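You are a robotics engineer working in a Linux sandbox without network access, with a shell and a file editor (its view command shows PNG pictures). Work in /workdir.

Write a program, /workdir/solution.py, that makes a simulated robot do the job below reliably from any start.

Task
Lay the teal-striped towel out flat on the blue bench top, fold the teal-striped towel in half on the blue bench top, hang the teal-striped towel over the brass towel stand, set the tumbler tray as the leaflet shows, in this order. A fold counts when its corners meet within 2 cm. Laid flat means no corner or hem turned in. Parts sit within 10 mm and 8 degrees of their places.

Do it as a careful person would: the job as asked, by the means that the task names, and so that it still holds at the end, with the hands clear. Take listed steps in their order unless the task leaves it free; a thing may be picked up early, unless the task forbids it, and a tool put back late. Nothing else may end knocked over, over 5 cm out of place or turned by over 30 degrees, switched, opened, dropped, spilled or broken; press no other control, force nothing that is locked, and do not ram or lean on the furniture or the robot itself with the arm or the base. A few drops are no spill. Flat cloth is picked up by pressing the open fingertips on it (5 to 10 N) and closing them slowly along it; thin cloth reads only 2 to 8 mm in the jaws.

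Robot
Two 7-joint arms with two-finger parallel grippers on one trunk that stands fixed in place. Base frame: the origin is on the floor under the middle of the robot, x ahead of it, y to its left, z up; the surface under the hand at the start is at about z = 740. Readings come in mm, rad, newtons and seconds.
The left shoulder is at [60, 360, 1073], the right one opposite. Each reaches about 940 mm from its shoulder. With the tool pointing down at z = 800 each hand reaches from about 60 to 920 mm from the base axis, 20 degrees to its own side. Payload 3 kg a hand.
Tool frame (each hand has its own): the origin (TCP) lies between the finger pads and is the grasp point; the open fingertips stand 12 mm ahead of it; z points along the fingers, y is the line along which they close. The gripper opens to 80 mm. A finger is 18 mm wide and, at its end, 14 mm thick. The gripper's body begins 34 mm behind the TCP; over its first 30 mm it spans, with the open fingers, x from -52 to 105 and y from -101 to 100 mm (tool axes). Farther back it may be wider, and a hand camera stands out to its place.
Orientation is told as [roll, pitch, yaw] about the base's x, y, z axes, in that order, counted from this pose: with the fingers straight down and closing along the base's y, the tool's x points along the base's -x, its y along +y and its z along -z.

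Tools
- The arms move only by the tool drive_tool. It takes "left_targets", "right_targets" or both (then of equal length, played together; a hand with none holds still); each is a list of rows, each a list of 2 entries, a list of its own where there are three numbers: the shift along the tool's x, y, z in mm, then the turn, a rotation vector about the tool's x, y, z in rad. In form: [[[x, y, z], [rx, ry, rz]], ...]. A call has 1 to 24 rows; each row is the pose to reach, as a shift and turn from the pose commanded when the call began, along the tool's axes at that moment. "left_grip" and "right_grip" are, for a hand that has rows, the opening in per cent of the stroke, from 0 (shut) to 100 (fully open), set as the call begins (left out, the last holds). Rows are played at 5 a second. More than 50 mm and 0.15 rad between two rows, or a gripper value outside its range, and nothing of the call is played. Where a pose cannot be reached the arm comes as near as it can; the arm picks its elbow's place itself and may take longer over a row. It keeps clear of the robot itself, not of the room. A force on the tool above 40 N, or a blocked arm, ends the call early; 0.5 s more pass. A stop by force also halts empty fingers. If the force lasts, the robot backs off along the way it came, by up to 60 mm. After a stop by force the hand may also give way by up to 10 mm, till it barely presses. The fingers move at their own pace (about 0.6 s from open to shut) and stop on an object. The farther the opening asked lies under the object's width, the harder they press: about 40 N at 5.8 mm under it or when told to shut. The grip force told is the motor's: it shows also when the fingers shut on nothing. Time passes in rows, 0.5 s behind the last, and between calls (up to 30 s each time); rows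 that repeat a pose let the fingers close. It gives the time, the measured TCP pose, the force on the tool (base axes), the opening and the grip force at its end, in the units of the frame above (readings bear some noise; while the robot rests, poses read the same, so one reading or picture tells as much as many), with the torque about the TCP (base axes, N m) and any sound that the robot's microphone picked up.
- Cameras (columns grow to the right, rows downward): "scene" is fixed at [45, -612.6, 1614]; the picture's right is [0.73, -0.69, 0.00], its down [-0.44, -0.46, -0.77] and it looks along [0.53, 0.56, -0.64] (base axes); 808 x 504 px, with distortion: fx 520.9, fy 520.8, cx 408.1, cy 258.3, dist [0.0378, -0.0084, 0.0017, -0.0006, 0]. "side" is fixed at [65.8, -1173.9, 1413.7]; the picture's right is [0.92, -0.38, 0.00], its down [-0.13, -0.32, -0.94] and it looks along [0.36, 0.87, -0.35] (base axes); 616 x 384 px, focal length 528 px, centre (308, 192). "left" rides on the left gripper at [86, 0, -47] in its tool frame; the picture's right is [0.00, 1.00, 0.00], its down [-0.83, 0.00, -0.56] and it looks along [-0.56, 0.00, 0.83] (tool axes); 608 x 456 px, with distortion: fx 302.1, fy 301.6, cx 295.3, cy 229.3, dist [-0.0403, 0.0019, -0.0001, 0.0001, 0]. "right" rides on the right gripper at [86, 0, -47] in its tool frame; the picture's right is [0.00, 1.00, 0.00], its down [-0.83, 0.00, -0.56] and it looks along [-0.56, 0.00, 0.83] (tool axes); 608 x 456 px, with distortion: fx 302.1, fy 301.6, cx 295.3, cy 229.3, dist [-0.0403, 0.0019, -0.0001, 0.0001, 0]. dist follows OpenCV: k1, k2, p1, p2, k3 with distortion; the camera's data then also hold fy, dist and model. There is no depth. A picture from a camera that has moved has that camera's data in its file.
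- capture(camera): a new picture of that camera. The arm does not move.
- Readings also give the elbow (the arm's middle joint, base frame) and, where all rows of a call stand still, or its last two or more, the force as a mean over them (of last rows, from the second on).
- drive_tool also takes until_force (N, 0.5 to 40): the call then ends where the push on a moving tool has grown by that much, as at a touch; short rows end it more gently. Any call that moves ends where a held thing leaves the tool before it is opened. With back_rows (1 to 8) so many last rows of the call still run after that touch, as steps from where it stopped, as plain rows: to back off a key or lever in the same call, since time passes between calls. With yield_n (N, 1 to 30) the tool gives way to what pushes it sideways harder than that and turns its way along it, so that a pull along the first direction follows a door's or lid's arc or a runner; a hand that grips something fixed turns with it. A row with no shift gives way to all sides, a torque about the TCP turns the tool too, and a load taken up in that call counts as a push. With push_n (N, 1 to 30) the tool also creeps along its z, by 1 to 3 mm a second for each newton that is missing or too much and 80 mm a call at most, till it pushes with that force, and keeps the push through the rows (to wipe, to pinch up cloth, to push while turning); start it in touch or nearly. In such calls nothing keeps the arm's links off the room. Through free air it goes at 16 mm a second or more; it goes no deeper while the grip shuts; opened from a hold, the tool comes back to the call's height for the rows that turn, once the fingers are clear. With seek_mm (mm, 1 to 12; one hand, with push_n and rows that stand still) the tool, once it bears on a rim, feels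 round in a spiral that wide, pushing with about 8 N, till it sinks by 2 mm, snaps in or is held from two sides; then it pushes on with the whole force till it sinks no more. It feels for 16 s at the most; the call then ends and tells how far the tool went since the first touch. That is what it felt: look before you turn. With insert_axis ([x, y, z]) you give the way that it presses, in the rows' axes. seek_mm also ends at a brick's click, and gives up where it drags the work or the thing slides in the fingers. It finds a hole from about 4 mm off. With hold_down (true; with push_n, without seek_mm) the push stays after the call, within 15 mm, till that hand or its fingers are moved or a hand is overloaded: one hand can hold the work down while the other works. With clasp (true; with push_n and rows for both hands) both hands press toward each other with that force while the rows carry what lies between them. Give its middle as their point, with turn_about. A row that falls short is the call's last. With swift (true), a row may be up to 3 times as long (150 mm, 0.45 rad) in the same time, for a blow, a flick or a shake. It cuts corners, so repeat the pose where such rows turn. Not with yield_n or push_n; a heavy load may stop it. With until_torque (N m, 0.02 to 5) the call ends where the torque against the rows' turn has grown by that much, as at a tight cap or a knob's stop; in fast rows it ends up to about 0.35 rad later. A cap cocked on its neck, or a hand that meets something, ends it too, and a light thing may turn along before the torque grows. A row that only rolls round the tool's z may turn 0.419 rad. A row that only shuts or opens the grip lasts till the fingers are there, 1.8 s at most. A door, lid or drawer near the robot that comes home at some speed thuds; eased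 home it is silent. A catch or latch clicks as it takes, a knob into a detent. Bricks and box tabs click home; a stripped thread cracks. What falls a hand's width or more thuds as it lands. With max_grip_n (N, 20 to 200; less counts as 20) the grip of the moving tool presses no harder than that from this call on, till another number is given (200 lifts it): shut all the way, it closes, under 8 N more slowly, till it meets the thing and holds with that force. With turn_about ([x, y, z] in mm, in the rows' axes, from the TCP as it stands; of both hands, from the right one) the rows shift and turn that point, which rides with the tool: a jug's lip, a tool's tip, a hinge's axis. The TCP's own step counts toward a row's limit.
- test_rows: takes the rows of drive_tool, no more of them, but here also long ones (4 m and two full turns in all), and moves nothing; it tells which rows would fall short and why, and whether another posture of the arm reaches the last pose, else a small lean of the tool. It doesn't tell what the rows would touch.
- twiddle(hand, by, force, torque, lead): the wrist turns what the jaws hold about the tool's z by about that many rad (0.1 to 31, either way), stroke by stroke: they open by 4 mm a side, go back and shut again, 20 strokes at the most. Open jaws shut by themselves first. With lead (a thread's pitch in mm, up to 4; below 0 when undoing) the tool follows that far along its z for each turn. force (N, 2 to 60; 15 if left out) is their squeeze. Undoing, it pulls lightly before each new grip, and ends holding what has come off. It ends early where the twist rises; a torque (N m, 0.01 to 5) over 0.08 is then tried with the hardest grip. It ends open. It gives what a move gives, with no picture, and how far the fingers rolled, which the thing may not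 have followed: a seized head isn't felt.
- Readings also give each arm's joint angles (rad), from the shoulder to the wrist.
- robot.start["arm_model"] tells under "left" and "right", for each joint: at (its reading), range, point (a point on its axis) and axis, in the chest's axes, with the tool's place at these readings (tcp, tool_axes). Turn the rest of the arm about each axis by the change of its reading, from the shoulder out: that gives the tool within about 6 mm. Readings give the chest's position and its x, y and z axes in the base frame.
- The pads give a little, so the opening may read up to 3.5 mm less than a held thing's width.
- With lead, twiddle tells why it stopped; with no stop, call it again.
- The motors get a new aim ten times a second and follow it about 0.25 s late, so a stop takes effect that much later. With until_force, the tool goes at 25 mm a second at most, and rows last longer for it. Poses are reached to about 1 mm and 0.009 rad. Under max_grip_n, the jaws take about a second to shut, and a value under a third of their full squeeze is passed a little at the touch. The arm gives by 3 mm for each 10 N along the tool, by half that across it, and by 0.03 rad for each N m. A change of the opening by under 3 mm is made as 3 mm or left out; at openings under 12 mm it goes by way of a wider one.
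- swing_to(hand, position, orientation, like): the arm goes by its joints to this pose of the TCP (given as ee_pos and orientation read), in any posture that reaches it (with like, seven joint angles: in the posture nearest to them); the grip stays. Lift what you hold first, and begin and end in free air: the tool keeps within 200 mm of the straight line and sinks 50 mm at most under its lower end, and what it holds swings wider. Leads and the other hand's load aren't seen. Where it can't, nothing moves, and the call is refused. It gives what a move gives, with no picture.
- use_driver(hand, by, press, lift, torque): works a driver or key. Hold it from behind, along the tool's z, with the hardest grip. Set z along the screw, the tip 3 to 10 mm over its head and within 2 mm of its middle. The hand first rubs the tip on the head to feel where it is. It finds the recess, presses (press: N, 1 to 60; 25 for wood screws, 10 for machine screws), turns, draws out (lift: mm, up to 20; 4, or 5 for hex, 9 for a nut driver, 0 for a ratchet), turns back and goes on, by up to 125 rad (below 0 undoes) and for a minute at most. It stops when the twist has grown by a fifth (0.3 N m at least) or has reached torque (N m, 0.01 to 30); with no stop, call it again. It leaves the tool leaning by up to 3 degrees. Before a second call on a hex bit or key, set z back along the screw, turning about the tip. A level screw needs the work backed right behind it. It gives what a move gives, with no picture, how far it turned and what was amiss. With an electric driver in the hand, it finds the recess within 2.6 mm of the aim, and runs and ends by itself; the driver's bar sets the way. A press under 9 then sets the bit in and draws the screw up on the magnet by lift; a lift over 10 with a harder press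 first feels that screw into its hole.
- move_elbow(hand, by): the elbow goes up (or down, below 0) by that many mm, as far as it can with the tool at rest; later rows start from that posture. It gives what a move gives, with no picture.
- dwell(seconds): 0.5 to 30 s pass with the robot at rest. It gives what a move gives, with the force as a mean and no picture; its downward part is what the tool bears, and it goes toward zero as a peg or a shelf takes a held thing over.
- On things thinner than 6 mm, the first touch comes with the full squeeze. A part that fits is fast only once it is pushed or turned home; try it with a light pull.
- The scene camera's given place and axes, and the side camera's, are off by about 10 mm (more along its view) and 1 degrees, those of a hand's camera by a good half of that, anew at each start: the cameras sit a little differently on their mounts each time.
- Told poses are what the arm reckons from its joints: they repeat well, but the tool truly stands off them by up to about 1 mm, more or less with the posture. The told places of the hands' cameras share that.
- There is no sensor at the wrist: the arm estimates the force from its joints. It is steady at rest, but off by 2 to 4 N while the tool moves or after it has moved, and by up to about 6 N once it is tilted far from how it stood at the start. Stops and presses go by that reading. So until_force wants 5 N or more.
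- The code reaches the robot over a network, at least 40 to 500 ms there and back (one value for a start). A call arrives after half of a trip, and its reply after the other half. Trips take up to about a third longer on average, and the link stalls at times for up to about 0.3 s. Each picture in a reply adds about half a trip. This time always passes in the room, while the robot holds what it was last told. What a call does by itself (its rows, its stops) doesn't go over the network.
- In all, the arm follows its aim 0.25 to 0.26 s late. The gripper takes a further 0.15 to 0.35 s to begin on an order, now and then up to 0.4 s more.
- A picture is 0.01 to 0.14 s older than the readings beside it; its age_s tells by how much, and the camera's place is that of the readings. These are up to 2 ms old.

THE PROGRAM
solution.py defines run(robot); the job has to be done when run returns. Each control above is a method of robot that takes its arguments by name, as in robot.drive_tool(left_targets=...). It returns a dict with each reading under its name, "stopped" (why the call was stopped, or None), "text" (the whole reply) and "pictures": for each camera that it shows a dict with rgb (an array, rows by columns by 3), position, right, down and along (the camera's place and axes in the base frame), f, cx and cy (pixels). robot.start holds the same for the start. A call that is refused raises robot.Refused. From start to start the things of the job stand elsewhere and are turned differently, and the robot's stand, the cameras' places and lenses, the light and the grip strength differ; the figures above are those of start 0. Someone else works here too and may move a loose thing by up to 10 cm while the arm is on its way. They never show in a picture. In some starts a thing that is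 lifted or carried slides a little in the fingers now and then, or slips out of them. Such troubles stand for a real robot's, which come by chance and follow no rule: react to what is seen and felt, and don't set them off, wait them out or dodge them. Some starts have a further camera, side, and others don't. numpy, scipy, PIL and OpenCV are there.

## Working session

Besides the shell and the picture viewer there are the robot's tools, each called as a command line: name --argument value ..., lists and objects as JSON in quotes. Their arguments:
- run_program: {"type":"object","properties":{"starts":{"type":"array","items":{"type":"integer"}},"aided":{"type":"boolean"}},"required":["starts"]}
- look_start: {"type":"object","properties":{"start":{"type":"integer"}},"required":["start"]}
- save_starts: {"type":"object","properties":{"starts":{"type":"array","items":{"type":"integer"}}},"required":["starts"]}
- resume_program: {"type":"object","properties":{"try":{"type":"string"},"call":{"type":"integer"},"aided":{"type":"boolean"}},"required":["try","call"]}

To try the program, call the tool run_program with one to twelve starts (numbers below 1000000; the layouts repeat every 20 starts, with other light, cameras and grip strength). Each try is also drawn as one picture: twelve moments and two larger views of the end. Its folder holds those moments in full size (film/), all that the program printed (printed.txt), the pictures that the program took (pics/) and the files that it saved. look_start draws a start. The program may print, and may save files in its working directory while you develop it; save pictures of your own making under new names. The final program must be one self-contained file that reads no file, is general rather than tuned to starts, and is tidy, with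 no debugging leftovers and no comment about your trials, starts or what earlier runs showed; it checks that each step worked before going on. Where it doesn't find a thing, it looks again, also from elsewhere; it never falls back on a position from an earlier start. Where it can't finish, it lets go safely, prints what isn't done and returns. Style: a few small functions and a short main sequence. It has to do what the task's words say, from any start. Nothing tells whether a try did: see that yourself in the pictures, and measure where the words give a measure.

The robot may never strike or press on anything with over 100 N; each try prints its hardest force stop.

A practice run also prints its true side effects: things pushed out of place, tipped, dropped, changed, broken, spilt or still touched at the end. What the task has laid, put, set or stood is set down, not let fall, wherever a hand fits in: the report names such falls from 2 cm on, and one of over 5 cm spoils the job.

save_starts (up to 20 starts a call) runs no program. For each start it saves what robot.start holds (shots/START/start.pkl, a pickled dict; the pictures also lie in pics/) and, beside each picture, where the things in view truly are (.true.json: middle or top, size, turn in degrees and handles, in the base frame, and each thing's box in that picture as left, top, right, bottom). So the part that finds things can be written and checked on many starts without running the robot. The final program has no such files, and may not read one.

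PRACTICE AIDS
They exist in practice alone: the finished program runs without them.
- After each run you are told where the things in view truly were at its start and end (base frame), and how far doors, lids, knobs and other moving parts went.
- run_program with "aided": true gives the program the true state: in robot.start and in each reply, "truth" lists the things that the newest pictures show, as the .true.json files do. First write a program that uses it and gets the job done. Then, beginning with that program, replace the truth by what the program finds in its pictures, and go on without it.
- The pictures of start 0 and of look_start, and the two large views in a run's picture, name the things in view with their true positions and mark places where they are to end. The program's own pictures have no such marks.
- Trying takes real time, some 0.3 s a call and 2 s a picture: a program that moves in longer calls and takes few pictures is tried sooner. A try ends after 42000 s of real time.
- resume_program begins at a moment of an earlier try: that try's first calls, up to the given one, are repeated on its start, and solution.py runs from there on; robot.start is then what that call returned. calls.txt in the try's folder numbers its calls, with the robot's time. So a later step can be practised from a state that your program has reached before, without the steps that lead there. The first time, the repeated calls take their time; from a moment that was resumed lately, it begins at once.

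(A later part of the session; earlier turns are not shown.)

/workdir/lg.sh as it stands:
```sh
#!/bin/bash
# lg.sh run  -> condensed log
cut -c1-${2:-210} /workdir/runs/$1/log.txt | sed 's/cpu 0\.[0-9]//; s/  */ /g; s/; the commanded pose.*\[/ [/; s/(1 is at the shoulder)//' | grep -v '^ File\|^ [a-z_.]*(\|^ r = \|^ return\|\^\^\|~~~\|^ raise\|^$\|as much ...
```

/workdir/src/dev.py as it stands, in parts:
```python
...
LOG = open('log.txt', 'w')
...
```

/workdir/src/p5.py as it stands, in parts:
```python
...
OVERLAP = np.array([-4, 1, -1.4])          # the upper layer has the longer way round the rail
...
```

```bash
cd /workdir && cat src/p6.py src/p7.py
```

```text
# ------------------------------------------------------------ setting the tray

HOVER = BENCH + 180                        # the hand looks at a thing from this height
MAT_REACH, MAT_LEAN = 72, 43               # from the fingers to a held mat's lower edge; its lean
GLASS_GRIP = 63                            # the grip's distance from a glass's mouth
YAWS = sorted(range(-60, 151, 15), key=lambda yaw: abs(yaw - 30))


def glance(cell, xy, distance, yaw):
    """The right camera's slanted view of a spot, if possible along a yaw."""
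    ways = [[viewpoint(xy, distance + extra, other, 25, 10)]
            for extra in (0, 120) for other in sorted(YAWS, key=lambda other: abs(other - yaw))]
    cell.go("right", ways, 80, "look at the bench", enough=25)
    return cell.look("right")


def find(cell, name, models, span, taken=()):
    """Look for a thing from one side after another, until a look agrees with its noted place or
    with the look before, and note it anew. Gives the number of the model that fits, and the view."""
    spots, earlier = bench_spots(cell), [cell.places[name]] * len(models)
    spots = spots[np.linalg.norm(spots - cell.places[name][:2], axis=1) < span]
    for spot in taken:
        spots = spots[np.linalg.norm(spots - spot, axis=1) > MAT_RADIUS + 10]
    for look, yaw in enumerate(np.roll([30, 105, -45, 75], -cell.setbacks)):
        view = glance(cell, cell.places[name], 180 + span + 30 * look, yaw)
        matches = [search([view], model, spots, range(0, 360, 15))[0] for model in models]
        fits = [fit - np.linalg.norm(place[:2] - other[:2]) / 50 for (place, fit), other in zip(matches, earlier)]
        if max(fits) > 0.48:
            cell.note(name, matches[np.argmax(fits)].place)
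            return np.argmax(fits), view
        earlier = [match.place if match.score > 0.5 else other for match, other in zip(matches, earlier)]
    raise Setback("the %s was not found" % name)


def hover_over(cell, poses, opening, name):
    """Bring the hand over the first of the poses that it can go down to; gives that and the view."""
    ways = [[shifted(pose, dz=HOVER - pose[2]), pose] for pose in poses]
    return cell.go("right", ways, opening, "take the " + name, [name], 10)[-1], cell.look("right")


def pick_up(cell, name, pose, width, rise=50):
    cell.move({"right": [shifted(pose, dz=40)]})
    if cell.move({"right": [pose]}, step=3, until_force=8):
        cell.move({"right": [shifted(cell.pose("right"), dz=1.5)]})
    cell.grip("right", 0, max_grip_n=30)
    if abs(cell.width("right") - width) > 4:
        raise Setback("the fingers missed the " + name)
    cell.load, cell.taken_at = name, pose
    cell.bodies.pop(name, None)
    cell.move({"right": [shifted(pose, dz=rise)]}, step=20)


def set_down(cell, poses, opening):
    """Carry the load to the first of the poses that has room, and lower it until it touches."""
    name = cell.load
    ways = [[shifted(pose, dz=45), pose] for pose in poses]
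    pose = cell.go("right", ways, opening, "set the %s down" % name, ["tray"], 10)[-1]
    cell.move({"right": [shifted(pose, dz=20)]}, step=15)
    if not cell.move({"right": [shifted(pose, dz=-20)]}, step=3, until_force=5):
        raise Setback("the %s did not touch down" % name)
    cell.note(name, pose[[0, 1, 5]])
    cell.load = None


def open_and_rise(cell, opening, hand="right"):
    cell.grip(hand, opening)
    pose = backed_off(cell.pose(hand), 40)
    cell.move({hand: [pose, shifted(pose, dz=40)]}, step=20)


def ring_spot(cell, side):
    """The middle of the tray's left (1) or right (-1) ring."""
    tray = cell.places["tray"]
    return tray[:2] + side * RING_OFFSET * unit(wrap(tray[2], 90, 180))


def take_racked_mat(cell):
    """Take a mat out of the rack by its faces; tells whether it did, or found the rack moved."""
    height = MAT_CENTRE + MAT_REACH - MAT_RADIUS
    for slot in SLOTS:
        place = np.array([*put([[0, slot, 0]], cell.places["rack"])[0, :2], cell.places["rack"][2]])
        poses = [hand_pose(place, height, wrap(place[2], middle, 180)) for middle in (20, 130)]
        pose, view = hover_over(cell, poses, 24, "rack")
        place, fit = locate([view], rim_model(), pose[[0, 1, 5]], 12, 8)
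        if fit > 0.5:
            pick_up(cell, "mat", hand_pose(place, height, place[2]), 5, HOVER - height)
            return True
    with suppress(Setback):
        find(cell, "rack", [rack_model(SLOTS), rack_model(SLOTS[:1])], 150)
        return False
    cell.note("mat", cell.places["rack"])
    raise Setback("the rack shows no mat")


def lay_mat(cell, spot):
    """Stand the mat's edge in a ring, leaning, and let it sink flat on the opening fingers."""
    edges = [hand_pose(spot + MAT_RADIUS * unit(yaw + 90 * lean), TRAY_FLOOR + 2, yaw, 0, lean * MAT_LEAN)
             for yaw in YAWS for lean in (1, -1)]
    set_down(cell, [backed_off(edge, MAT_REACH) for edge in edges], 76)
    cell.move({"right": [shifted(cell.pose("right"), dz=1.5)]}, 40, hold=3)
    cell.grip("right", 76)
    cell.move({"right": [backed_off(cell.pose("right"), 24)]}, step=6)
    cell.move({"right": [shifted(cell.pose("right"), dz=60)]})


def draw_mat_clear(cell, middle):
    """Slide a mat away from the things round it and from the bench's edge."""
    others = np.r_[cell.obstacles(["mat"])[:, :2], [ring_spot(cell, side) for side in (-1, 0, 1)],
                   lattice([cell.front + 10], range(-800, 600, 20))] - middle
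    ways = sorted(map(unit, range(0, 360, 20)), key=lambda way: -np.linalg.norm(others - 50 * way, axis=1).min())
    strokes = [(middle + 24 * way, middle + 84 * way) for way in ways[:6]]
    slide(cell, "right", strokes, 0, force=4, step=3, over=["tray", "mat"])


def move_fallen_mat(cell, spot, taken):
    """Take a mat that lies flat by its rim, and put it in a ring."""
    models = [mat_model(BENCH + 6), mat_model(MAT_TOP + 2)]
    try:
        find(cell, "mat", models, 250, taken)
    except Setback:
        del cell.bodies["mat"]
        raise
    place, yaws = cell.places["mat"], YAWS
    offset = min(place[:2] - rod(ring_spot(cell, -1), ring_spot(cell, 1), 20), key=np.linalg.norm)
    if np.linalg.norm(offset) < 75:        # it lies on a rim of the tray, and is taken where it crosses that
        yaws = sorted(YAWS, key=lambda yaw: abs(wrap(yaw - bearing(offset), 0, 180)))
        yaws = yaws if np.linalg.norm(offset) < 47 else yaws[:4]
        del cell.bodies["tray"]
    try:
        pose, view = hover_over(cell, [hand_pose(place, BENCH + 12, yaw) for yaw in yaws], 80, "mat")
    except OutOfReach:
        return draw_mat_clear(cell, place[:2])
    pose[:2] = max((locate([view], model, place, 15) for model in models), key=lambda match: match.score).place[:2]
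    pick_up(cell, "mat", pose, 2 * MAT_RADIUS - 3)
    set_down(cell, [hand_pose(spot, MAT_TOP + 9, yaw) for yaw in YAWS], 80)
    open_and_rise(cell, 80)


def mat_step(cell, side, filled):
    """Tells whether a ring has its mat; if not, does the next thing toward that."""
    view = find(cell, "tray", [tray_model()], 120)[1]
    spot = ring_spot(cell, side)
    place, fit = locate([view], mat_model(MAT_TOP), np.array([*spot, 0]), 24)
    off = np.linalg.norm(spot - place[:2]) if fit > 0.45 else np.inf
    if off < (4.5 if cell.touch_ups < 3 else 7):
        cell.bodies.pop("mat", None)
        return True
    if fit > 0.45:
        cell.note("mat", place)
    if off < 12:
        cell.touch_ups += 1
        slide(cell, "right", [(place[:2], spot)], 0, force=5, step=2, over=["tray", "mat"])
    elif "mat" in cell.bodies:
        move_fallen_mat(cell, spot, [ring_spot(cell, other) for other in filled])
    elif take_racked_mat(cell):
        lay_mat(cell, spot)
    return False


def stand_up(cell, colour):
    """Pick up a glass that lies on its side and stand it mouth down on a free spot. If the hand
    has no room to lean as that takes, only lay the glass there."""
    def grip_pose(from_mouth, turn, pitch):
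        spot = put([[GLASS_HEIGHT / 2 - from_mouth, 0, BENCH + glass_radius(from_mouth)]], cell.places[colour])[0]
        return hand_pose(spot, spot[2], wrap(cell.places[colour][2] + turn, MID_YAW["right"]), pitch)

    upright = {52: -42, -24: 70}           # the hand's pitch with the glass lying, and with it standing
    others = itertools.product((42, 63, 22, 75, 12), (180, 0), (0, 15, -15, 30, 45, 58))
    poses = [grip_pose(*grip) for grip in [(GLASS_GRIP, 180, 52), (GLASS_GRIP, 0, -24), *others]]
    pose = hover_over(cell, poses, 80, colour)[0]
    z, pitch = pose[[2, 4]]
    pick_up(cell, colour, pose, 2 * (z - BENCH), 150 if pitch in upright else 60)
    if pitch in upright:
        z, pitch = BENCH + GLASS_GRIP, upright[pitch]
    free = lattice(cell.front + np.array([220, 140]), cell.places["tray"][1] + np.array([260, 340, 180]), YAWS[::2])
    set_down(cell, [hand_pose(place, z, place[2], pitch) for place in free], 80)
    open_and_rise(cell, 80)


def glass_step(cell, colour, side):
    """Tells whether a glass stands on its mat; if not, does the next thing toward that."""
    find(cell, "tray", [tray_model()], 120)
    models = [lying_model(colour), standing_model(colour, BENCH), standing_model(colour, MAT_TOP)]
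    if find(cell, colour, models, 160)[0] == 0:
        return stand_up(cell, colour)
    spot = ring_spot(cell, side)
    floor = MAT_TOP if np.linalg.norm(cell.places[colour][:2] - spot) < 45 else BENCH
    pitch = np.interp(np.linalg.norm(spot - SHOULDER["right"][:2]), [215, 275], [30, 15])
    poses = [hand_pose(cell.places[colour], floor + GLASS_GRIP, yaw, pitch) for yaw in YAWS]
    pose, view = hover_over(cell, poses, 80, colour)
    place, fit = locate([view], standing_model(colour, floor), pose[[0, 1, 5]], 15, 16)
    if fit < 0.55:
        raise Setback("the %s glass has been moved" % colour)
    if np.linalg.norm(place[:2] - spot) < 6:
        cell.note(colour, place)
        return True
    pick_up(cell, colour, hand_pose(place, pose[2], pose[5], pitch), 50)
    set_down(cell, [hand_pose(spot, MAT_TOP + GLASS_GRIP, yaw, pitch) for yaw in YAWS], 72)
    return open_and_rise(cell, 72)


# -------------------------------------------------------------------- the job

def put_back(cell):
    """After a setback: set down what the right hand still holds, if possible where it stood,
    or note where it fell."""
    if cell.width("right") > 2:
        with suppress(Setback):
            return set_down(cell, [cell.taken_at], 72)
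    pose = cell.pose("right")
    cell.note(cell.load, pose[[0, 1, 5]])
    cell.load = None
    if cell.width("right") > 2:
        cell.move({"right": [shifted(pose, dz=BENCH - pose[2])]}, step=5, until_force=6)


def let_go(cell):
    cell.state.update(cell.robot.dwell(seconds=2))  # fingers that have lost their hold shut meanwhile
    with suppress(Setback):
        put_back(cell) if cell.load else lay_down(cell)
    for hand in HANDS:
        if cell.pose(hand)[2] < HOVER - 40 or hand in cell.pinching:
            with suppress(Setback):
                open_and_rise(cell, min(cell.width(hand) + 22, 80), hand)
    cell.pinching.clear()


def persist(cell, step, *args, tries=10, setbacks=5):
    """Repeat a step until it tells that its work is done."""
    reason, most = "it kept coming out wrong", cell.setbacks + setbacks
    for _ in range(tries):
        try:
            if step(cell, *args):
                return
        except Setback as setback:
            FAILED(cell, setback)
            reason, cell.setbacks = setback, cell.setbacks + 1
            let_go(cell)
            if cell.setbacks >= most:
                break
    raise Setback(reason)


def towel_steps(cell):
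    """If a later step spoils the towel's shape, all three begin anew."""
    cell.lower_corners = None
    persist(cell, flat_step, tries=20)
    CHECKPOINT(cell, "flat")
    persist(cell, fold_step, setbacks=3)
    CHECKPOINT(cell, "fold")
    persist(cell, hang_step, tries=3)
    CHECKPOINT(cell, "hang")
    return True


def set_tray(cell):
    """A mat in each ring, the green glass on the left one and the brown glass on the right."""
    for side, filled in ((-1, []), (1, [-1])):
        cell.touch_ups = 0
        persist(cell, mat_step, side, filled, tries=14, setbacks=7)
    cell.bodies["rack"] = put(rack_shape(()), cell.places["rack"])
    with suppress(Setback):                # the brown glass may have to make room first
        persist(cell, glass_step, "green", 1)
    persist(cell, glass_step, "brown", -1)
    persist(cell, glass_step, "green", 1)


def run(robot):
    cell = Cell(robot)
    to_do = ["lay the towel flat, fold it and hang it", "set the tumbler tray"]
    try:
        persist(cell, survey)
        CHECKPOINT(cell, "survey")
        persist(cell, towel_steps, tries=5, setbacks=40)
        to_do.pop(0)
        cell.park("left")
        set_tray(cell)
        to_do.pop(0)
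        if not hangs(cell):
            to_do.append("hang the towel")
            raise Setback("it has slid off the rail")
        print("The job is done.")
    except Setback as reason:
        let_go(cell)
        print("Not done: %s (%s)." % ("; ".join(to_do), reason))
```

```bash
cd /workdir && mkdir -p src_ctx12 && cp src/*.py src_ctx12/ && cat src/t.py && ls runs | tail -20 && cat f.sh && cat > src/t_var.py <<'EOF'
import os, re
_N = int(re.findall(r'start(\d+)', os.getcwd())[-1]) if re.findall(r'start(\d+)', os.getcwd()) else 0
ROLLS = (45, 60, 75)
if _N % 2: OVERLAP = np.array([-7, 1, -2.0])
print('variant', _N, OVERLAP.tolist(), file=LOG, flush=True)
EOF
./make.sh src/dev.py src/t_job.py src/t_var.py
```

```text
for n in 'plan_flat pinch slide trail spread put_down lay_down untuck smooth take_any_end take_near_edge hem_shift plan_fold'.split(): traced(n)
def run(robot):
    cell, d = restore(robot, '/workdir/runs/091_start853/fold.pkl'); cell.state = dict(robot.start)
    cell.lifts = ['corners']; cell.setbacks = 2; LIMIT[0] = 600
    try: persist(cell, flat_step, tries=20); tell(cell, 'flat')
    except Exception as e: print(repr(e))
088_start729
088_start731
089_start703
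090_start703
091_start807
091_start813
091_start827
091_start833
091_start847
091_start853
091_start867
091_start873
091_start887
091_start893
091_start907
091_start913
092_start853
093_start853
094_start853
095_start853
#!/bin/bash
# f.sh run [width] -> log without tracebacks
/workdir/lg.sh $1 260 | cut -c1-${2:-170} | grep -v 'Traceback\|^ [a-z]* *[a-z]*[ =(].*[^0-9.]$\|run_path\|^ usable\|^ [a-z_, ]* = \|^ lambda\|^ push_n'
1787 solution.py
```

run_program --starts '[1000,1001,1002,1003,1004,1005,1006,1007,1008,1009,1010,1011]'

```text
start 1000: the program ran to its end; ended at 409 s after 260 calls; force stops 0; side effects: none; picture: runs/096_start1000/film.png
truly, at the start (base frame, mm): 
truly, at the end (base frame, mm): teal-striped towel middle [513.0, 411.0, 913.0], its own corners [[660.0, 431.0, 865.0], [372.0, 426.0, 861.0], [372.0, 422.0, 844.0], [664.0, 425.0, 855.0]], 13% lying open; blue bench top top [615.0, 20.0, 740.0], turned -90.0 degrees; tumbler tray middle [405.0, -219.0, 744.0], turned -82.0 degrees; round mat middle [409.0, -263.0, 750.0], turned -54.0 degrees; tooth glass middle [401.0, -169.0, 795.0], turned -113.0 degrees; round mat middle [399.0, -171.0, 749.0], turned 117.0 degrees; tooth glass middle [414.0, -262.0, 796.0], turned -63.0 degrees
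[261.3] towel done ['corners'] 0
[403.3] tray done 0
The job is done.

start 1001: the program ran to its end; ended at 1051 s after 634 calls; force stops 0; side effects: none; picture: runs/096_start1001/film.png
truly, at the start (base frame, mm): 
truly, at the end (base frame, mm): teal-striped towel middle [606.0, 411.0, 913.0], its own corners [[754.0, 436.0, 861.0], [465.0, 424.0, 874.0], [460.0, 413.0, 853.0], [749.0, 415.0, 850.0]], 14% lying open; blue bench top top [715.0, 20.0, 740.0], turned -90.0 degrees; tumbler tray middle [479.0, -163.0, 744.0], turned 85.0 degrees; round mat middle [475.0, -210.0, 749.0], turned 117.0 degrees; tooth glass middle [485.0, -115.0, 795.0], turned -72.0 degrees; round mat middle [485.0, -115.0, 749.0], turned 120.0 degrees; tooth glass middle [477.0, -207.0, 795.0], turned -68.0 degrees
[344.2] SETBACK a corner of the hem stays turned in fold_step>check_fold>fold_over>lay_lower_half
[378.4] SETBACK the towel's hem was not found fold_step>find_hem
[386.4] SETBACK the towel's hem was not found fold_step>find_hem
[391.0] SETBACK the towel's hem was not found towel_steps>persist
[804.9] towel done ['corners', 'diagonal', 'edge'] 4
[885.9] SETBACK stopped in row 3 (right hand): the held thing left the tool; the commanded pose is now the measured one glass_step>pick_up>move
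[1044.1] tray done 5
The job is done.

start 1002: the program ran to its end; ended at 354 s after 245 calls; force stops 0; side effects: none; picture: runs/096_start1002/film.png
truly, at the start (base frame, mm): 
truly, at the end (base frame, mm): teal-striped towel middle [563.0, 361.0, 913.0], its own corners [[707.0, 385.0, 860.0], [417.0, 378.0, 862.0], [419.0, 374.0, 847.0], [713.0, 381.0, 850.0]], 13% lying open; blue bench top top [665.0, -30.0, 740.0], turned -90.0 degrees; tumbler tray middle [426.0, -336.0, 744.0], turned 80.0 degrees; round mat middle [418.0, -382.0, 749.0], turned 115.0 degrees; tooth glass middle [437.0, -284.0, 795.0], turned -56.0 degrees; round mat middle [434.0, -287.0, 749.0], turned -57.0 degrees; tooth glass middle [419.0, -378.0, 795.0], turned -50.0 degrees
[214.8] towel done ['corners'] 0
[342.6] tray done 0
The job is done.

start 1003: the program ran to its end; ended at 464 s after 274 calls; force stops 0; side effects: none; picture: runs/096_start1003/film.png
truly, at the start (base frame, mm): teal-striped towel middle [614.0, 87.0, 760.0], its own corners [[484.0, 23.0, 743.0], [598.0, 62.0, 743.0], [721.0, 75.0, 762.0], [536.0, 245.0, 744.0]], 33% lying open; blue bench top top [815.0, 20.0, 740.0], turned -90.0 degrees; tumbler tray middle [548.0, -314.0, 744.0], turned 85.0 degrees; round mat middle [838.0, -199.0, 784.0], turned -18.0 degrees; tooth glass middle [678.0, -289.0, 783.0], turned -87.0 degrees; round mat middle [824.0, -241.0, 784.0], turned -18.0 degrees; tooth glass middle [719.0, -385.0, 783.0], turned -122.0 degrees
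truly, at the end (base frame, mm): teal-striped towel middle [700.0, 410.0, 913.0], its own corners [[839.0, 433.0, 862.0], [550.0, 430.0, 875.0], [555.0, 425.0, 854.0], [848.0, 427.0, 850.0]], 14% lying open; blue bench top top [815.0, 20.0, 740.0], turned -90.0 degrees; tumbler tray middle [548.0, -314.0, 744.0], turned 85.0 degrees; round mat middle [543.0, -363.0, 749.0], turned 115.0 degrees; tooth glass middle [554.0, -266.0, 795.0], turned -102.0 degrees; round mat middle [552.0, -269.0, 749.0], turned 115.0 degrees; tooth glass middle [544.0, -360.0, 795.0], turned -122.0 degrees
[275.4] towel done ['corners'] 0
[455.9] tray done 0
The job is done.

start 1004: the program ran to its end; ended at 333 s after 250 calls; force stops 0; side effects: none; picture: runs/096_start1004/film.png
truly, at the start (base frame, mm): 
truly, at the end (base frame, mm): teal-striped towel middle [562.0, 461.0, 913.0], its own corners [[704.0, 482.0, 856.0], [422.0, 479.0, 860.0], [419.0, 476.0, 836.0], [712.0, 473.0, 849.0]], 14% lying open; blue bench top top [665.0, 70.0, 740.0], turned -90.0 degrees; tumbler tray middle [430.0, -276.0, 744.0], turned 83.0 degrees; round mat middle [423.0, -322.0, 749.0], turned 117.0 degrees; tooth glass middle [437.0, -229.0, 795.0], turned -72.0 degrees; round mat middle [435.0, -231.0, 749.0], turned 115.0 degrees; tooth glass middle [426.0, -320.0, 795.0], turned -118.0 degrees
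[201.0] towel done ['corners'] 0
[320.3] tray done 0
The job is done.

start 1005: the program ran to its end; ended at 550 s after 323 calls; force stops 0; side effects: none; picture: runs/096_start1005/film.png
truly, at the start (base frame, mm): 
truly, at the end (base frame, mm): teal-striped towel middle [464.0, 261.0, 913.0], its own corners [[608.0, 285.0, 857.0], [321.0, 278.0, 864.0], [316.0, 276.0, 848.0], [610.0, 277.0, 847.0]], 13% lying open; blue bench top top [565.0, -130.0, 740.0], turned -90.0 degrees; tumbler tray middle [319.0, -377.0, 744.0], turned -95.0 degrees; round mat middle [313.0, -424.0, 749.0], turned 130.0 degrees; tooth glass middle [323.0, -331.0, 795.0], turned -65.0 degrees; round mat middle [323.0, -328.0, 749.0], turned 100.0 degrees; tooth glass middle [316.0, -427.0, 795.0], turned -179.0 degrees; coaster rack middle [450.0, -353.0, 757.0], turned -59.0 degrees
[313.4] towel done ['corners'] 0
[539.5] tray done 0
The job is done.

start 1006: the program ran to its end; ended at 382 s after 279 calls; force stops 0; side effects: none; picture: runs/096_start1006/film.png
truly, at the start (base frame, mm): 
truly, at the end (base frame, mm): teal-striped towel middle [465.0, 261.0, 913.0], its own corners [[608.0, 284.0, 856.0], [316.0, 279.0, 864.0], [318.0, 275.0, 848.0], [611.0, 277.0, 848.0]], 13% lying open; blue bench top top [565.0, -130.0, 740.0], turned -90.0 degrees; tumbler tray middle [331.0, -588.0, 744.0], turned 69.0 degrees; round mat middle [316.0, -633.0, 749.0], turned 115.0 degrees; tooth glass middle [350.0, -542.0, 795.0], turned -100.0 degrees; round mat middle [350.0, -544.0, 749.0], turned 116.0 degrees; tooth glass middle [316.0, -630.0, 795.0], turned -72.0 degrees; coaster rack middle [400.0, -347.0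, 757.0], turned -107.0 degrees
[240.2] towel done ['corners'] 0
[377.0] tray done 0
The job is done.

start 1007: the program ran to its end; ended at 475 s after 268 calls; force stops 0; side effects: none; picture: runs/096_start1007/film.png
truly, at the start (base frame, mm): 
truly, at the end (base frame, mm): teal-striped towel middle [511.0, 361.0, 913.0], its own corners [[660.0, 388.0, 860.0], [369.0, 379.0, 862.0], [363.0, 369.0, 848.0], [655.0, 387.0, 852.0]], 13% lying open; blue bench top top [615.0, -30.0, 740.0], turned -90.0 degrees; tumbler tray middle [391.0, -383.0, 744.0], turned 99.0 degrees; round mat middle [398.0, -431.0, 749.0], turned 116.0 degrees; tooth glass middle [384.0, -335.0, 795.0], turned -96.0 degrees; round mat middle [382.0, -334.0, 749.0], turned -57.0 degrees; tooth glass middle [400.0, -427.0, 795.0], turned -95.0 degrees; coaster rack middle [597.0, -273.0, 757.0], turned -69.0 degrees
[297.8] towel done ['corners'] 0
[468.1] tray done 0
The job is done.

start 1008: the program ran to its end; ended at 1037 s after 689 calls; force stops 3, the hardest at 162 N; side effects: none; picture: runs/096_start1008/film.png
truly, at the start (base frame, mm): 
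truly, at the end (base frame, mm): teal-striped towel middle [459.0, 361.0, 913.0], its own corners [[608.0, 385.0, 866.0], [319.0, 383.0, 861.0], [315.0, 384.0, 845.0], [608.0, 367.0, 852.0]], 13% lying open; blue bench top top [565.0, -30.0, 740.0], turned -90.0 degrees; tumbler tray middle [332.0, -440.0, 744.0], turned -107.0 degrees; round mat middle [320.0, -487.0, 749.0], turned 117.0 degrees; tooth glass middle [346.0, -395.0, 795.0], turned -77.0 degrees; round mat middle [344.0, -397.0, 749.0], turned 100.0 degrees; tooth glass middle [319.0, -483.0, 795.0], turned -120.0 degrees; coaster rack middle [529.0, -284.0, 757.0], turned -122.0 degrees
[ 89.7] SETBACK the towel slipped out of the fingers flat_step>lay_anew>spread>carry
[211.8] SETBACK stopped in row 3 (right hand): the held thing left the tool; the commanded pose is now the measured one flat_step>lay_anew>spread>carry>move
[341.5] SETBACK stopped in row 7 (right hand): the held thing left the tool; the commanded pose is now the measured one flat_step>lay_anew>spread>carry>move
[465.1] SETBACK the hands hold too short a piece of the towel flat_step>lay_anew>spread
[854.1] towel done ['corners', 'edge', 'edge', 'diagonal', 'edge', 'edge', 'diagonal', 'edge', 'edge'] 4
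[973.2] SETBACK the fingers missed the brown glass_step>pick_up
[1032.7] tray done 5
The job is done.

start 1009: the program ran to its end; ended at 1500 s after 879 calls; force stops 0; side effects: none; picture: runs/096_start1009/film.png
truly, at the start (base frame, mm): 
truly, at the end (base frame, mm): 
[142.8] SETBACK an arm did not reach its pose flat_step>lay_anew>spread>carry>move
[192.4] SETBACK stopped in row 9 (left hand): the arm was blocked; the commanded pose is now the measured one flat_step>lay_anew>pinch_loose>pinch>close_on>touch_down>move
[312.8] SETBACK the hands hold too short a piece of the towel flat_step>lay_anew>spread
[603.0] SETBACK stopped in row 6 (right hand): the held thing left the tool; the commanded pose is now the measured one flat_step>lay_anew>spread>carry>move
[803.0] SETBACK the hands hold too short a piece of the towel flat_step>lay_anew>spread
[826.0] SETBACK the hands hold too short a piece of the towel towel_steps>persist
[1347.9] towel done ['corners', 'edge', 'edge', 'diagonal', 'diagonal', 'edge', 'edge', 'diagonal', 'edge', 'edge', 'diagonal', 'edge', 'edge'] 6
CRASH RuntimeError('dev time limit') [('g', 1712), ('pick_up', 1447), ('move', 536), ('g', 1736)]

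start 1010: the program ran to its end; ended at 423 s after 289 calls; force stops 1, the hardest at 40 N; side effects: none; picture: runs/096_start1010/film.png
truly, at the start (base frame, mm): 
truly, at the end (base frame, mm): teal-striped towel middle [464.0, 261.0, 913.0], its own corners [[608.0, 280.0, 857.0], [317.0, 279.0, 864.0], [316.0, 275.0, 850.0], [609.0, 272.0, 848.0]], 13% lying open; blue bench top top [565.0, -130.0, 740.0], turned -90.0 degrees; tumbler tray middle [309.0, -570.0, 744.0], turned 106.0 degrees; round mat middle [320.0, -617.0, 749.0], turned 115.0 degrees; tooth glass middle [297.0, -522.0, 795.0], turned -78.0 degrees; round mat middle [296.0, -524.0, 749.0], turned 115.0 degrees; tooth glass middle [322.0, -612.0, 795.0], turned -48.0 degrees; coaster rack middle [533.0, -370.0, 757.0], turned -84.0 degrees
[230.7] towel done ['corners'] 0
[416.9] tray done 0
The job is done.

start 1011: the program ran to its end; ended at 1145 s after 666 calls; force stops 0; side effects: none; picture: runs/096_start1011/film.png
truly, at the start (base frame, mm): 
truly, at the end (base frame, mm): teal-striped towel middle [458.0, 461.0, 913.0], its own corners [[314.0, 473.0, 846.0], [601.0, 454.0, 854.0], [607.0, 486.0, 864.0], [313.0, 485.0, 862.0]], 14% lying open; blue bench top top [565.0, 70.0, 740.0], turned -90.0 degrees; tumbler tray middle [305.0, -231.0, 744.0], turned 88.0 degrees; round mat middle [305.0, -278.0, 749.0], turned 117.0 degrees; tooth glass middle [310.0, -181.0, 795.0], turned -86.0 degrees; round mat middle [307.0, -184.0, 749.0], turned 117.0 degrees; tooth glass middle [303.0, -274.0, 795.0], turned -74.0 degrees
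[ 70.1] SETBACK stopped in row 12 (left hand): the held thing left the tool; the commanded pose is now the measured one flat_step>lay_anew>spread>carry>move
[572.5] SETBACK a corner of the hem stays turned in fold_step>check_fold>fold_over>lay_lower_half
[607.0] SETBACK the towel's hem was not found fold_step>find_hem
[614.8] SETBACK the towel's hem was not found fold_step>find_hem
[619.1] SETBACK the towel's hem was not found towel_steps>persist
[975.9] towel done ['corners', 'diagonal', 'edge', 'diagonal', 'edge'] 5
[1137.5] tray done 5
The job is done.
```

```bash
cd /workdir && ./f.sh 096_start1008 200 | grep -v "locate\|posture\| edge -\?1 " | head -150
```

```text
variant 1008 [-4.0, 1.0, -1.4]
[ 8.4] CHECKPOINT survey
[ 16.5] flat [0.85, 0.85, 0.48, 0.47] [308. 316. 316. 308.] [354. 110. 324. -87. 357. 104. 326. -91.]
[ 16.5] plan_flat corners [418. 41. 0.] L [ 335. 50. 1135. 0. 9. -0.] 0.0 R [ 420. -450. 1119. -0. -0. 32.] 80.0 
[ 28.0] missed left [ 353. 106. 756. 0. -0. -100.] [ 352. 106. -101.] 0.0
[ 41.5] pinch left L [352. 105. 756. 3. -0. -98.] 1.6 R [ 419. -450. 1120. -0. -0. 32.] 80.0 
[ 55.2] missed right [326. -81. 758. 0. 0. 65.] [325. -81. 65.] 0.0
[ 70.3] missed right [313. -70. 757. -3. -1. 48.] [307. -70. 48.] 0.0
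[ 85.2] pinch right L [353. 216. 828. 0. -0. -90.] 0.0 R [300. -58. 757. -5. -1. 35.] 5.1 
[ 85.2] take_near_edge L [353. 216. 828. 0. -0. -90.] 0.0 R [300. -58. 757. -5. -1. 35.] 5.1 
[ 89.7] SETBACK the towel slipped out of the fingers flat_step>lay_anew>spread>carry
[106.4] trail right L [ 420. 450. 1120. 0. 0. -33.] 79.6 R [ 379. -110. 840. 0. 0. 90.] 4.7 
[112.3] put_down L [ 420. 450. 1120. 0. 0. -32.] 79.6 R [ 358. -111. 813. 0. 0. 90.] 44.1 
[112.3] lay_down L [ 420. 450. 1120. 0. 0. -32.] 79.6 R [ 358. -111. 813. 0. 0. 90.] 44.1 
[124.0] flat [0.61, 0.61, 0.87, 0.6] [228. 246. 167. 246.] [ 320. 117. 347. -159. 430. 174. 336. -164.]
[124.0] plan_flat edge [418. 41. 0.] L [ 385. 51. 1137. -0. 16. -0.] 0.0 R [ 421. -449. 1121. -0. 0. 33.] 80.0 
[140.3] pinch left L [431. 172. 757. 0. -0. -81.] 5.9 R [ 421. -449. 1121. -0. 0. 33.] 80.0 
[155.9] pinch right L [431. 172. 757. 0. -0. -81.] 5.9 R [ 353. -151. 762. -1. 0. 113.] 7.4 
[169.7] spread L [314. 259. 773. -0. 27. -90.] 5.5 R [ 317. -177. 773. -1. 3. 90.] 6.6 
[181.9] flat [0.92, 0.45, 0.88, 0.84] [ 80. 236. 140. 236.] [ 268. 264. 334. -160. 483. 179. 356. -157.]
[181.9] plan_flat edge [418. 41. 0.] L [ 423. 40. 1136. 0. 16. 0.] 0.0 R [ 420. -451. 1119. 0. -0. 32.] 80.0 
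[195.4] pinch left L [ 484. 174. 757. 0. -0. -107.] 5.5 R [ 420. -451. 1119. 0. -0. 32.] 80.0 
[210.7] pinch right L [ 484. 174. 757. 0. -0. -107.] 5.5 R [ 355. -152. 756. 0. -0. 101.] 7.4 
 [211.8] stop/sound: stopped in row 3 (right hand): the held thing left the tool []
[211.8] SETBACK stopped in row 3 (right hand): the held thing left the tool; the commanded pose is now the measured one flat_step>lay_anew>spread>carry>move
[219.8] put_down L [ 460. 174. 808. 0. -0. -107.] 44.5 R [ 355. -152. 821. 0. -0. 101.] 0.0 
[219.8] lay_down L [ 460. 174. 808. 0. -0. -107.] 44.5 R [ 355. -152. 821. 0. -0. 101.] 0.0 
[232.0] flat [0.91, 0.49, 0.8, 0.79] [ 85. 235. 143. 235.] [ 307. 270. 351. -161. 512. 169. 371. -151.]
[232.0] plan_flat diagonal [418. 36. 0.] L [ 326. 41. 1126. 0. 2. -0.] 0.0 R [ 420. -450. 1121. 0. 0. 32.] 80.0 
 [245.0] stop/sound: stopped in row 1 (right hand): the force on the tool passed its limit at 40 N (the readings are from after the stop) []
 [246.2] stop/sound: stopped in row 3 (right hand): the force on the tool passed its limit at 49 N (the readings are from after the stop) []
 [247.2] stop/sound: stopped in row 2 (right hand): the force on the tool passed its limit at 162 N (the readings are from after the stop) []
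[260.7] pinch right L [ 420. 450. 1120. -0. 0. -33.] 80.0 R [ 386. -157. 755. 0. 0. 11.] 2.7 
[260.7] take_any_end right L [ 420. 450. 1120. -0. 0. -33.] 80.0 R [ 386. -157. 755. 0. 0. 11.] 2.7 
[276.2] trail right L [ 420. 450. 1120. -0. 0. -33.] 80.0 R [ 380. -111. 840. -0. -0. 90.] 2.3 
[290.8] pinch left L [337. 205. 762. -0. 0. -6.] 2.7 R [ 380. -110. 840. 0. 0. 90.] 2.3 
[296.5] put_down L [337. 205. 762. -0. 0. -6.] 2.7 R [ 358. -111. 806. -0. 0. 90.] 43.7 
[314.1] trail left L [381. 211. 840. 0. 0. -90.] 2.3 R [ 421. -449. 1121. 0. 0. 33.] 79.6 
[330.8] pinch right L [380. 211. 840. 0. 0. -90.] 2.3 R [ 365. -121. 756. -0. 0. 115.] 8.6 
 [341.5] stop/sound: stopped in row 7 (right hand): the held thing left the tool []
[341.5] SETBACK stopped in row 7 (right hand): the held thing left the tool; the commanded pose is now the measured one flat_step>lay_anew>spread>carry>move
[359.8] trail left L [380. 210. 840. 0. 0. -90.] 2.3 R [ 420. -450. 1120. -0. -0. 33.] 80.0 
[365.9] put_down L [358. 210. 811. -0. 0. -90.] 44.1 R [ 420. -450. 1120. -0. -0. 33.] 80.0 
[365.9] lay_down L [358. 210. 811. -0. 0. -90.] 44.1 R [ 420. -450. 1120. -0. -0. 33.] 80.0 
[376.2] flat [0.43, 0.79, 0.39, 0.82] [163. 417. 417. 347.] [ 457. 179. 317. -139. 363. -57. 333. -145.]
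[376.2] plan_flat edge [418. 41. 0.] L [ 336. 49. 1134. 0. 9. 0.] 0.0 R [ 420. -450. 1120. -0. 0. 33.] 80.0 
[389.2] pinch left L [387. 230. 764. 0. 10. -82.] 8.2 R [ 420. -450. 1120. -0. 0. 33.] 80.0 
[401.1] pinch right L [386. 230. 764. 0. 10. -82.] 8.2 R [ 335. -134. 758. 0. -0. 61.] 2.7 
[414.3] spread L [316. 257. 773. 0. 26. -90.] 7.0 R [ 317. -175. 772. -0. 2. 90.] 2.3 
[432.0] flat [0.57, 0.88, 0.77, 0.87] [222. 111. 222. 186.] [ 347. 240. 276. -176. 371. 212. 453. -66.]
[432.0] plan_flat edge [418. 41. 0.] L [ 372. 40. 1135. 0. 9. -0.] 0.0 R [ 420. -449. 1121. -0. 0. 33.] 80.0 
[448.1] pinch left L [295. 229. 766. 0. 10. -43.] 10.5 R [ 420. -450. 1121. -0. 0. 33.] 80.0 
[458.7] pinch right L [295. 229. 766. 0. 10. -43.] 10.5 R [451. -61. 756. -0. -0. 113.] 3.5 
[465.1] SETBACK the hands hold too short a piece of the towel flat_step>lay_anew>spread
[477.5] put_down L [329. 202. 808. -0. 0. -90.] 44.1 R [ 329. -101. 808. 0. 0. 90.] 44.5 
[477.5] lay_down L [329. 202. 808. -0. 0. -90.] 44.1 R [ 329. -101. 808. 0. 0. 90.] 44.5 
[490.2] flat [0.59, 0.82, 0.57, 0.93] [251. 235. 246. 251.] [ 373. 143. 352. -120. 379. 154. 432. -109.]
[490.2] plan_flat diagonal [418. 36. 0.] L [ 384. 50. 1136. 0. 16. 0.] 0.0 R [ 420. -450. 1121. 0. 0. 32.] 80.0 
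[504.3] pinch right L [ 421. 450. 1120. 0. 0. -33.] 80.0 R [ 444. -108. 756. 0. 0. -14.] 5.1 
[504.3] take_any_end right L [ 421. 450. 1120. 0. 0. -33.] 80.0 R [ 444. -108. 756. 0. 0. -14.] 5.1 
[519.4] trail right L [ 420. 449. 1120. 0. -0. -33.] 80.0 R [ 380. -109. 840. -0. 0. 90.] 4.7 
[535.8] pinch left L [ 438. 100. 756. -0. -0. -118.] 9.0 R [ 380. -109. 840. 0. 0. 90.] 4.7 
[541.8] put_down L [ 438. 100. 757. -0. -0. -118.] 8.6 R [ 357. -111. 813. 0. 0. 90.] 43.7 
[558.2] trail left L [381. 210. 840. 0. -0. -90.] 7.4 R [ 420. -450. 1120. 0. -0. 33.] 80.0 
[571.5] pinch right L [380. 210. 840. 0. -0. -90.] 7.4 R [362. -35. 755. 0. 0. 45.] 4.3 
[587.5] spread L [316. 256. 772. 1. 25. -90.] 7.4 R [ 316. -182. 771. -0. 4. 90.] 4.3 
[597.4] flat [0.83, 0.84, 0.67, 0.89] [247. 51. 247. 62.] [ 309. 282. 313. -186. 302. 273. 543. -100.]
[597.4] plan_flat edge [418. 41. 0.] L [ 423. 36. 1136. 0. 16. 0.] 0.0 R [ 419. -451. 1120. -0. -0. 33.] 80.0 
[611.0] pinch left L [313. 255. 763. -0. 20. -48.] 5.5 R [ 419. -451. 1120. -0. -0. 33.] 80.0 
[626.1] pinch right L [313. 255. 763. -0. 20. -48.] 5.1 R [543. -90. 756. -1. -0. 106.] 7.8 
[639.5] spread L [315. 260. 772. 0. 28. -90.] 4.3 R [ 316. -181. 773. -0. 3. 90.] 3.1 
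[652.4] flat [0.95, 0.75, 0.88, 0.91] [125. 18. 125. 50.] [ 259. 277. 299. -171. 384. 321. 527. -97.]
[652.4] plan_flat edge [418. 41. 0.] L [ 423. 42. 1137. 0. 16. 0.] 0.0 R [ 421. -448. 1120. -0. 0. 33.] 80.0 
[664.2] missed left [385. 303. 758. -0. 30. -71.] [385. 318. 289.] 0.0
[674.3] pinch left L [384. 299. 758. -2. 30. -73.] 3.5 R [ 421. -448. 1120. -0. 0. 33.] 80.0 
[685.4] pinch right L [384. 299. 758. -2. 30. -73.] 3.5 R [528. -90. 756. -0. 0. 109.] 4.3 
[698.4] spread L [316. 258. 773. 0. 26. -90.] 3.5 R [ 317. -177. 771. -1. 2. 90.] 4.3 
[711.2] flat [0.87, 0.85, 0.84, 0.85] [13. 13. 4. 9.] [ 267. 260. 256. -167. 523. 262. 512. -178.]
[711.2] blunt [0. 2. 4. 8.]
[721.8] slide left L [290. 228. 845. -0. 30. -65.] 0.0 R [ 417. -451. 1120. 0. -0. 32.] 80.0 
[721.8] smooth left L [290. 228. 845. -0. 30. -65.] 0.0 R [ 417. -451. 1120. 0. -0. 32.] 80.0 
[726.0] flat [0.89, 0.87, 0.81, 0.85] [2. 3. 3. 2.] [ 267. 274. 254. -168. 523. 262. 510. -177.]
[726.0] blunt [1. 2. 3. 9.]
[726.0] CHECKPOINT flat
[728.8] hem_shift [-20. 60.] L [ 395. -113. 1087. -0. 16. 0.] 0.0 R [ 420. -450. 1120. 0. -0. 32.] 80.0 
[740.2] slide left L [365. -4. 853. 0. 0. -65.] 69.4 R [ 420. -450. 1120. 0. -0. 32.] 80.0 
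[744.3] hem_shift L [ 376. -53. 1087. 0. 16. 0.] 0.0 R [ 420. -450. 1120. -0. 0. 32.] 80.0 
[753.9] pinch left L [ 253. -103. 756. 0. -0. -1.] 4.3 R [ 420. -450. 1120. -0. 0. 32.] 80.0 
[767.4] pinch right L [259. -83. 798. -18. -0. -1.] 4.3 R [ 486. -122. 756. 0. 10. 173.] 4.3 
[767.4] plan_fold [280. 46. 0.] L [259. -83. 798. -18. -0. -1.] 4.3 R [ 486. -122. 756. 0. 10. 173.] 4.3 
[783.8] lower [280. 46. 0.] [286. 52. 1.] [3. 3.] 256.0
[797.5] fold error [-5. 2. -9. 1.] [286. 52. 1.]
[797.5] CHECKPOINT fold
[811.5] pinch left L [450. 179. 760. 1. -0. -92.] 11.3 R [ 420. -450. 1120. -0. 0. 33.] 80.0 
[821.8] pinch right L [450. 179. 759. 1. -0. -92.] 11.3 R [456. -80. 759. -0. -0. 95.] 12.1 
[829.4] carried 8.2 10.1 [ 329. 208. 1194. 45. 0. -1.]
[851.6] hangs 1.00
[851.6] CHECKPOINT hang
[854.1] towel done ['corners', 'edge', 'edge', 'diagonal', 'edge', 'edge', 'diagonal', 'edge', 'edge'] 4
 search tray or mat -> [ 332.3 -440.6 73. ] 0.82
[870.7] pick_up mat L [ 421. 450. 1121. 0. 0. -32.] 80.0 R [ 541. -264. 920. -0. 0. -32.] 5.1 
[878.3] set_down L [ 421. 450. 1121. 0. 0. -32.] 80.0 R [ 325. -495. 800. 43. 0. 30.] 5.1 
[883.9] lay_mat L [ 421. 450. 1121. 0. 0. -32.] 80.0 R [ 333. -509. 879. 43. 0. 30.] 76.0 
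 search tray or mat -> [ 332.8 -441. 73.6] 0.80
 search tray or mat -> [ 332.7 -440.4 72.9] 0.82
[904.4] pick_up mat L [ 421. 450. 1121. 0. 0. -32.] 80.0 R [ 516. -300. 920. 0. 0. -32.] 5.1 
[911.8] set_down L [ 421. 450. 1121. 0. 0. -32.] 80.0 R [ 349. -406. 800. 43. 0. 15.] 5.1 
[917.1] lay_mat L [ 421. 450. 1121. 0. 0. -32.] 80.0 R [ 354. -422. 880. 43. 0. 15.] 76.0 
 search tray or mat -> [ 332.2 -440.2 73.5] 0.82
 search tray or mat -> [ 332.4 -440.4 73.6] 0.81
 search green -> [ 481.2 -452.4 34.7] 0.63
 search green -> [ 463.3 -459.7 1.9] 0.85
 search green -> [ 455.7 -463.5 -3.3] 0.83
[936.4] pick_up green L [ 421. 450. 1121. 0. 0. -32.] 80.0 R [ 464. -460. 852. 0. 15. 30.] 50.3 
[941.1] set_down L [ 421. 450. 1121. 0. 0. -32.] 80.0 R [ 345. -396. 816. 0. 15. 30.] 50.3 
 search tray or mat -> [ 332.3 -439.9 73.7] 0.71
 search green -> [ 346.6 -375.4 88.6] 0.60
 search green -> [ 345.7 -388.5 73.6] 0.79
 search green -> [ 344.7 -398. 51.9] 0.80
 search tray or mat -> [ 332.2 -439.8 73.8] 0.70
 search brown -> [ 615.3 -473.5 30. ] 0.68
 search brown -> [ 598.3 -481.2 1.7] 0.87
 search brown -> [ 590.3 -484.9 -4.8] 0.86
[973.2] SETBACK the fingers missed the brown glass_step>pick_up
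[976.1] lay_down L [ 421. 450. 1121. 0. 0. -32.] 80.0 R [ 599. -480. 803. -0. 15. 15.] 0.0 
 search tray or mat -> [ 331. -438.7 73.8] 0.70
 search brown -> [ 562. -528.2 288.4] 0.61
 search brown -> [ 570.7 -539. 96.3] 0.86
 search brown -> [ 574.1 -545.1 90.5] 0.84
 search brown -> [ 584.7 -555.3 112.8] 0.58
 search brown -> [ 571. -532.5 330. ] 0.88
 search brown -> [ 565.9 -523.6 330.7] 0.86
[1002.9] pick_up brown L [ 421. 450. 1121. 0. 0. -32.] 80.0 R [ 570. -535. 853. -0. 15. 30.] 50.3 
[1008.1] set_down L [ 421. 450. 1121. 0. 0. -32.] 80.0 R [ 318. -484. 815. 0. 15. 30.] 50.3 
 search tray or mat -> [ 332.3 -439.3 73. ] 0.62
 search brown -> [ 313.9 -466. 103.4] 0.71
 search brown -> [ 316.7 -477. 119.4] 0.89
 search brown -> [ 317.9 -486.1 78.9] 0.90
 search tray or mat -> [ 332.4 -439.4 72.9] 0.62
 search green -> [ 341.6 -374.6 104.2] 0.66
 search green -> [ 344.4 -387.9 118.8] 0.80
 search green -> [ 345.4 -397.2 73.1] 0.82
[1032.7] tray done 5
[1036.6] hangs 1.00
```

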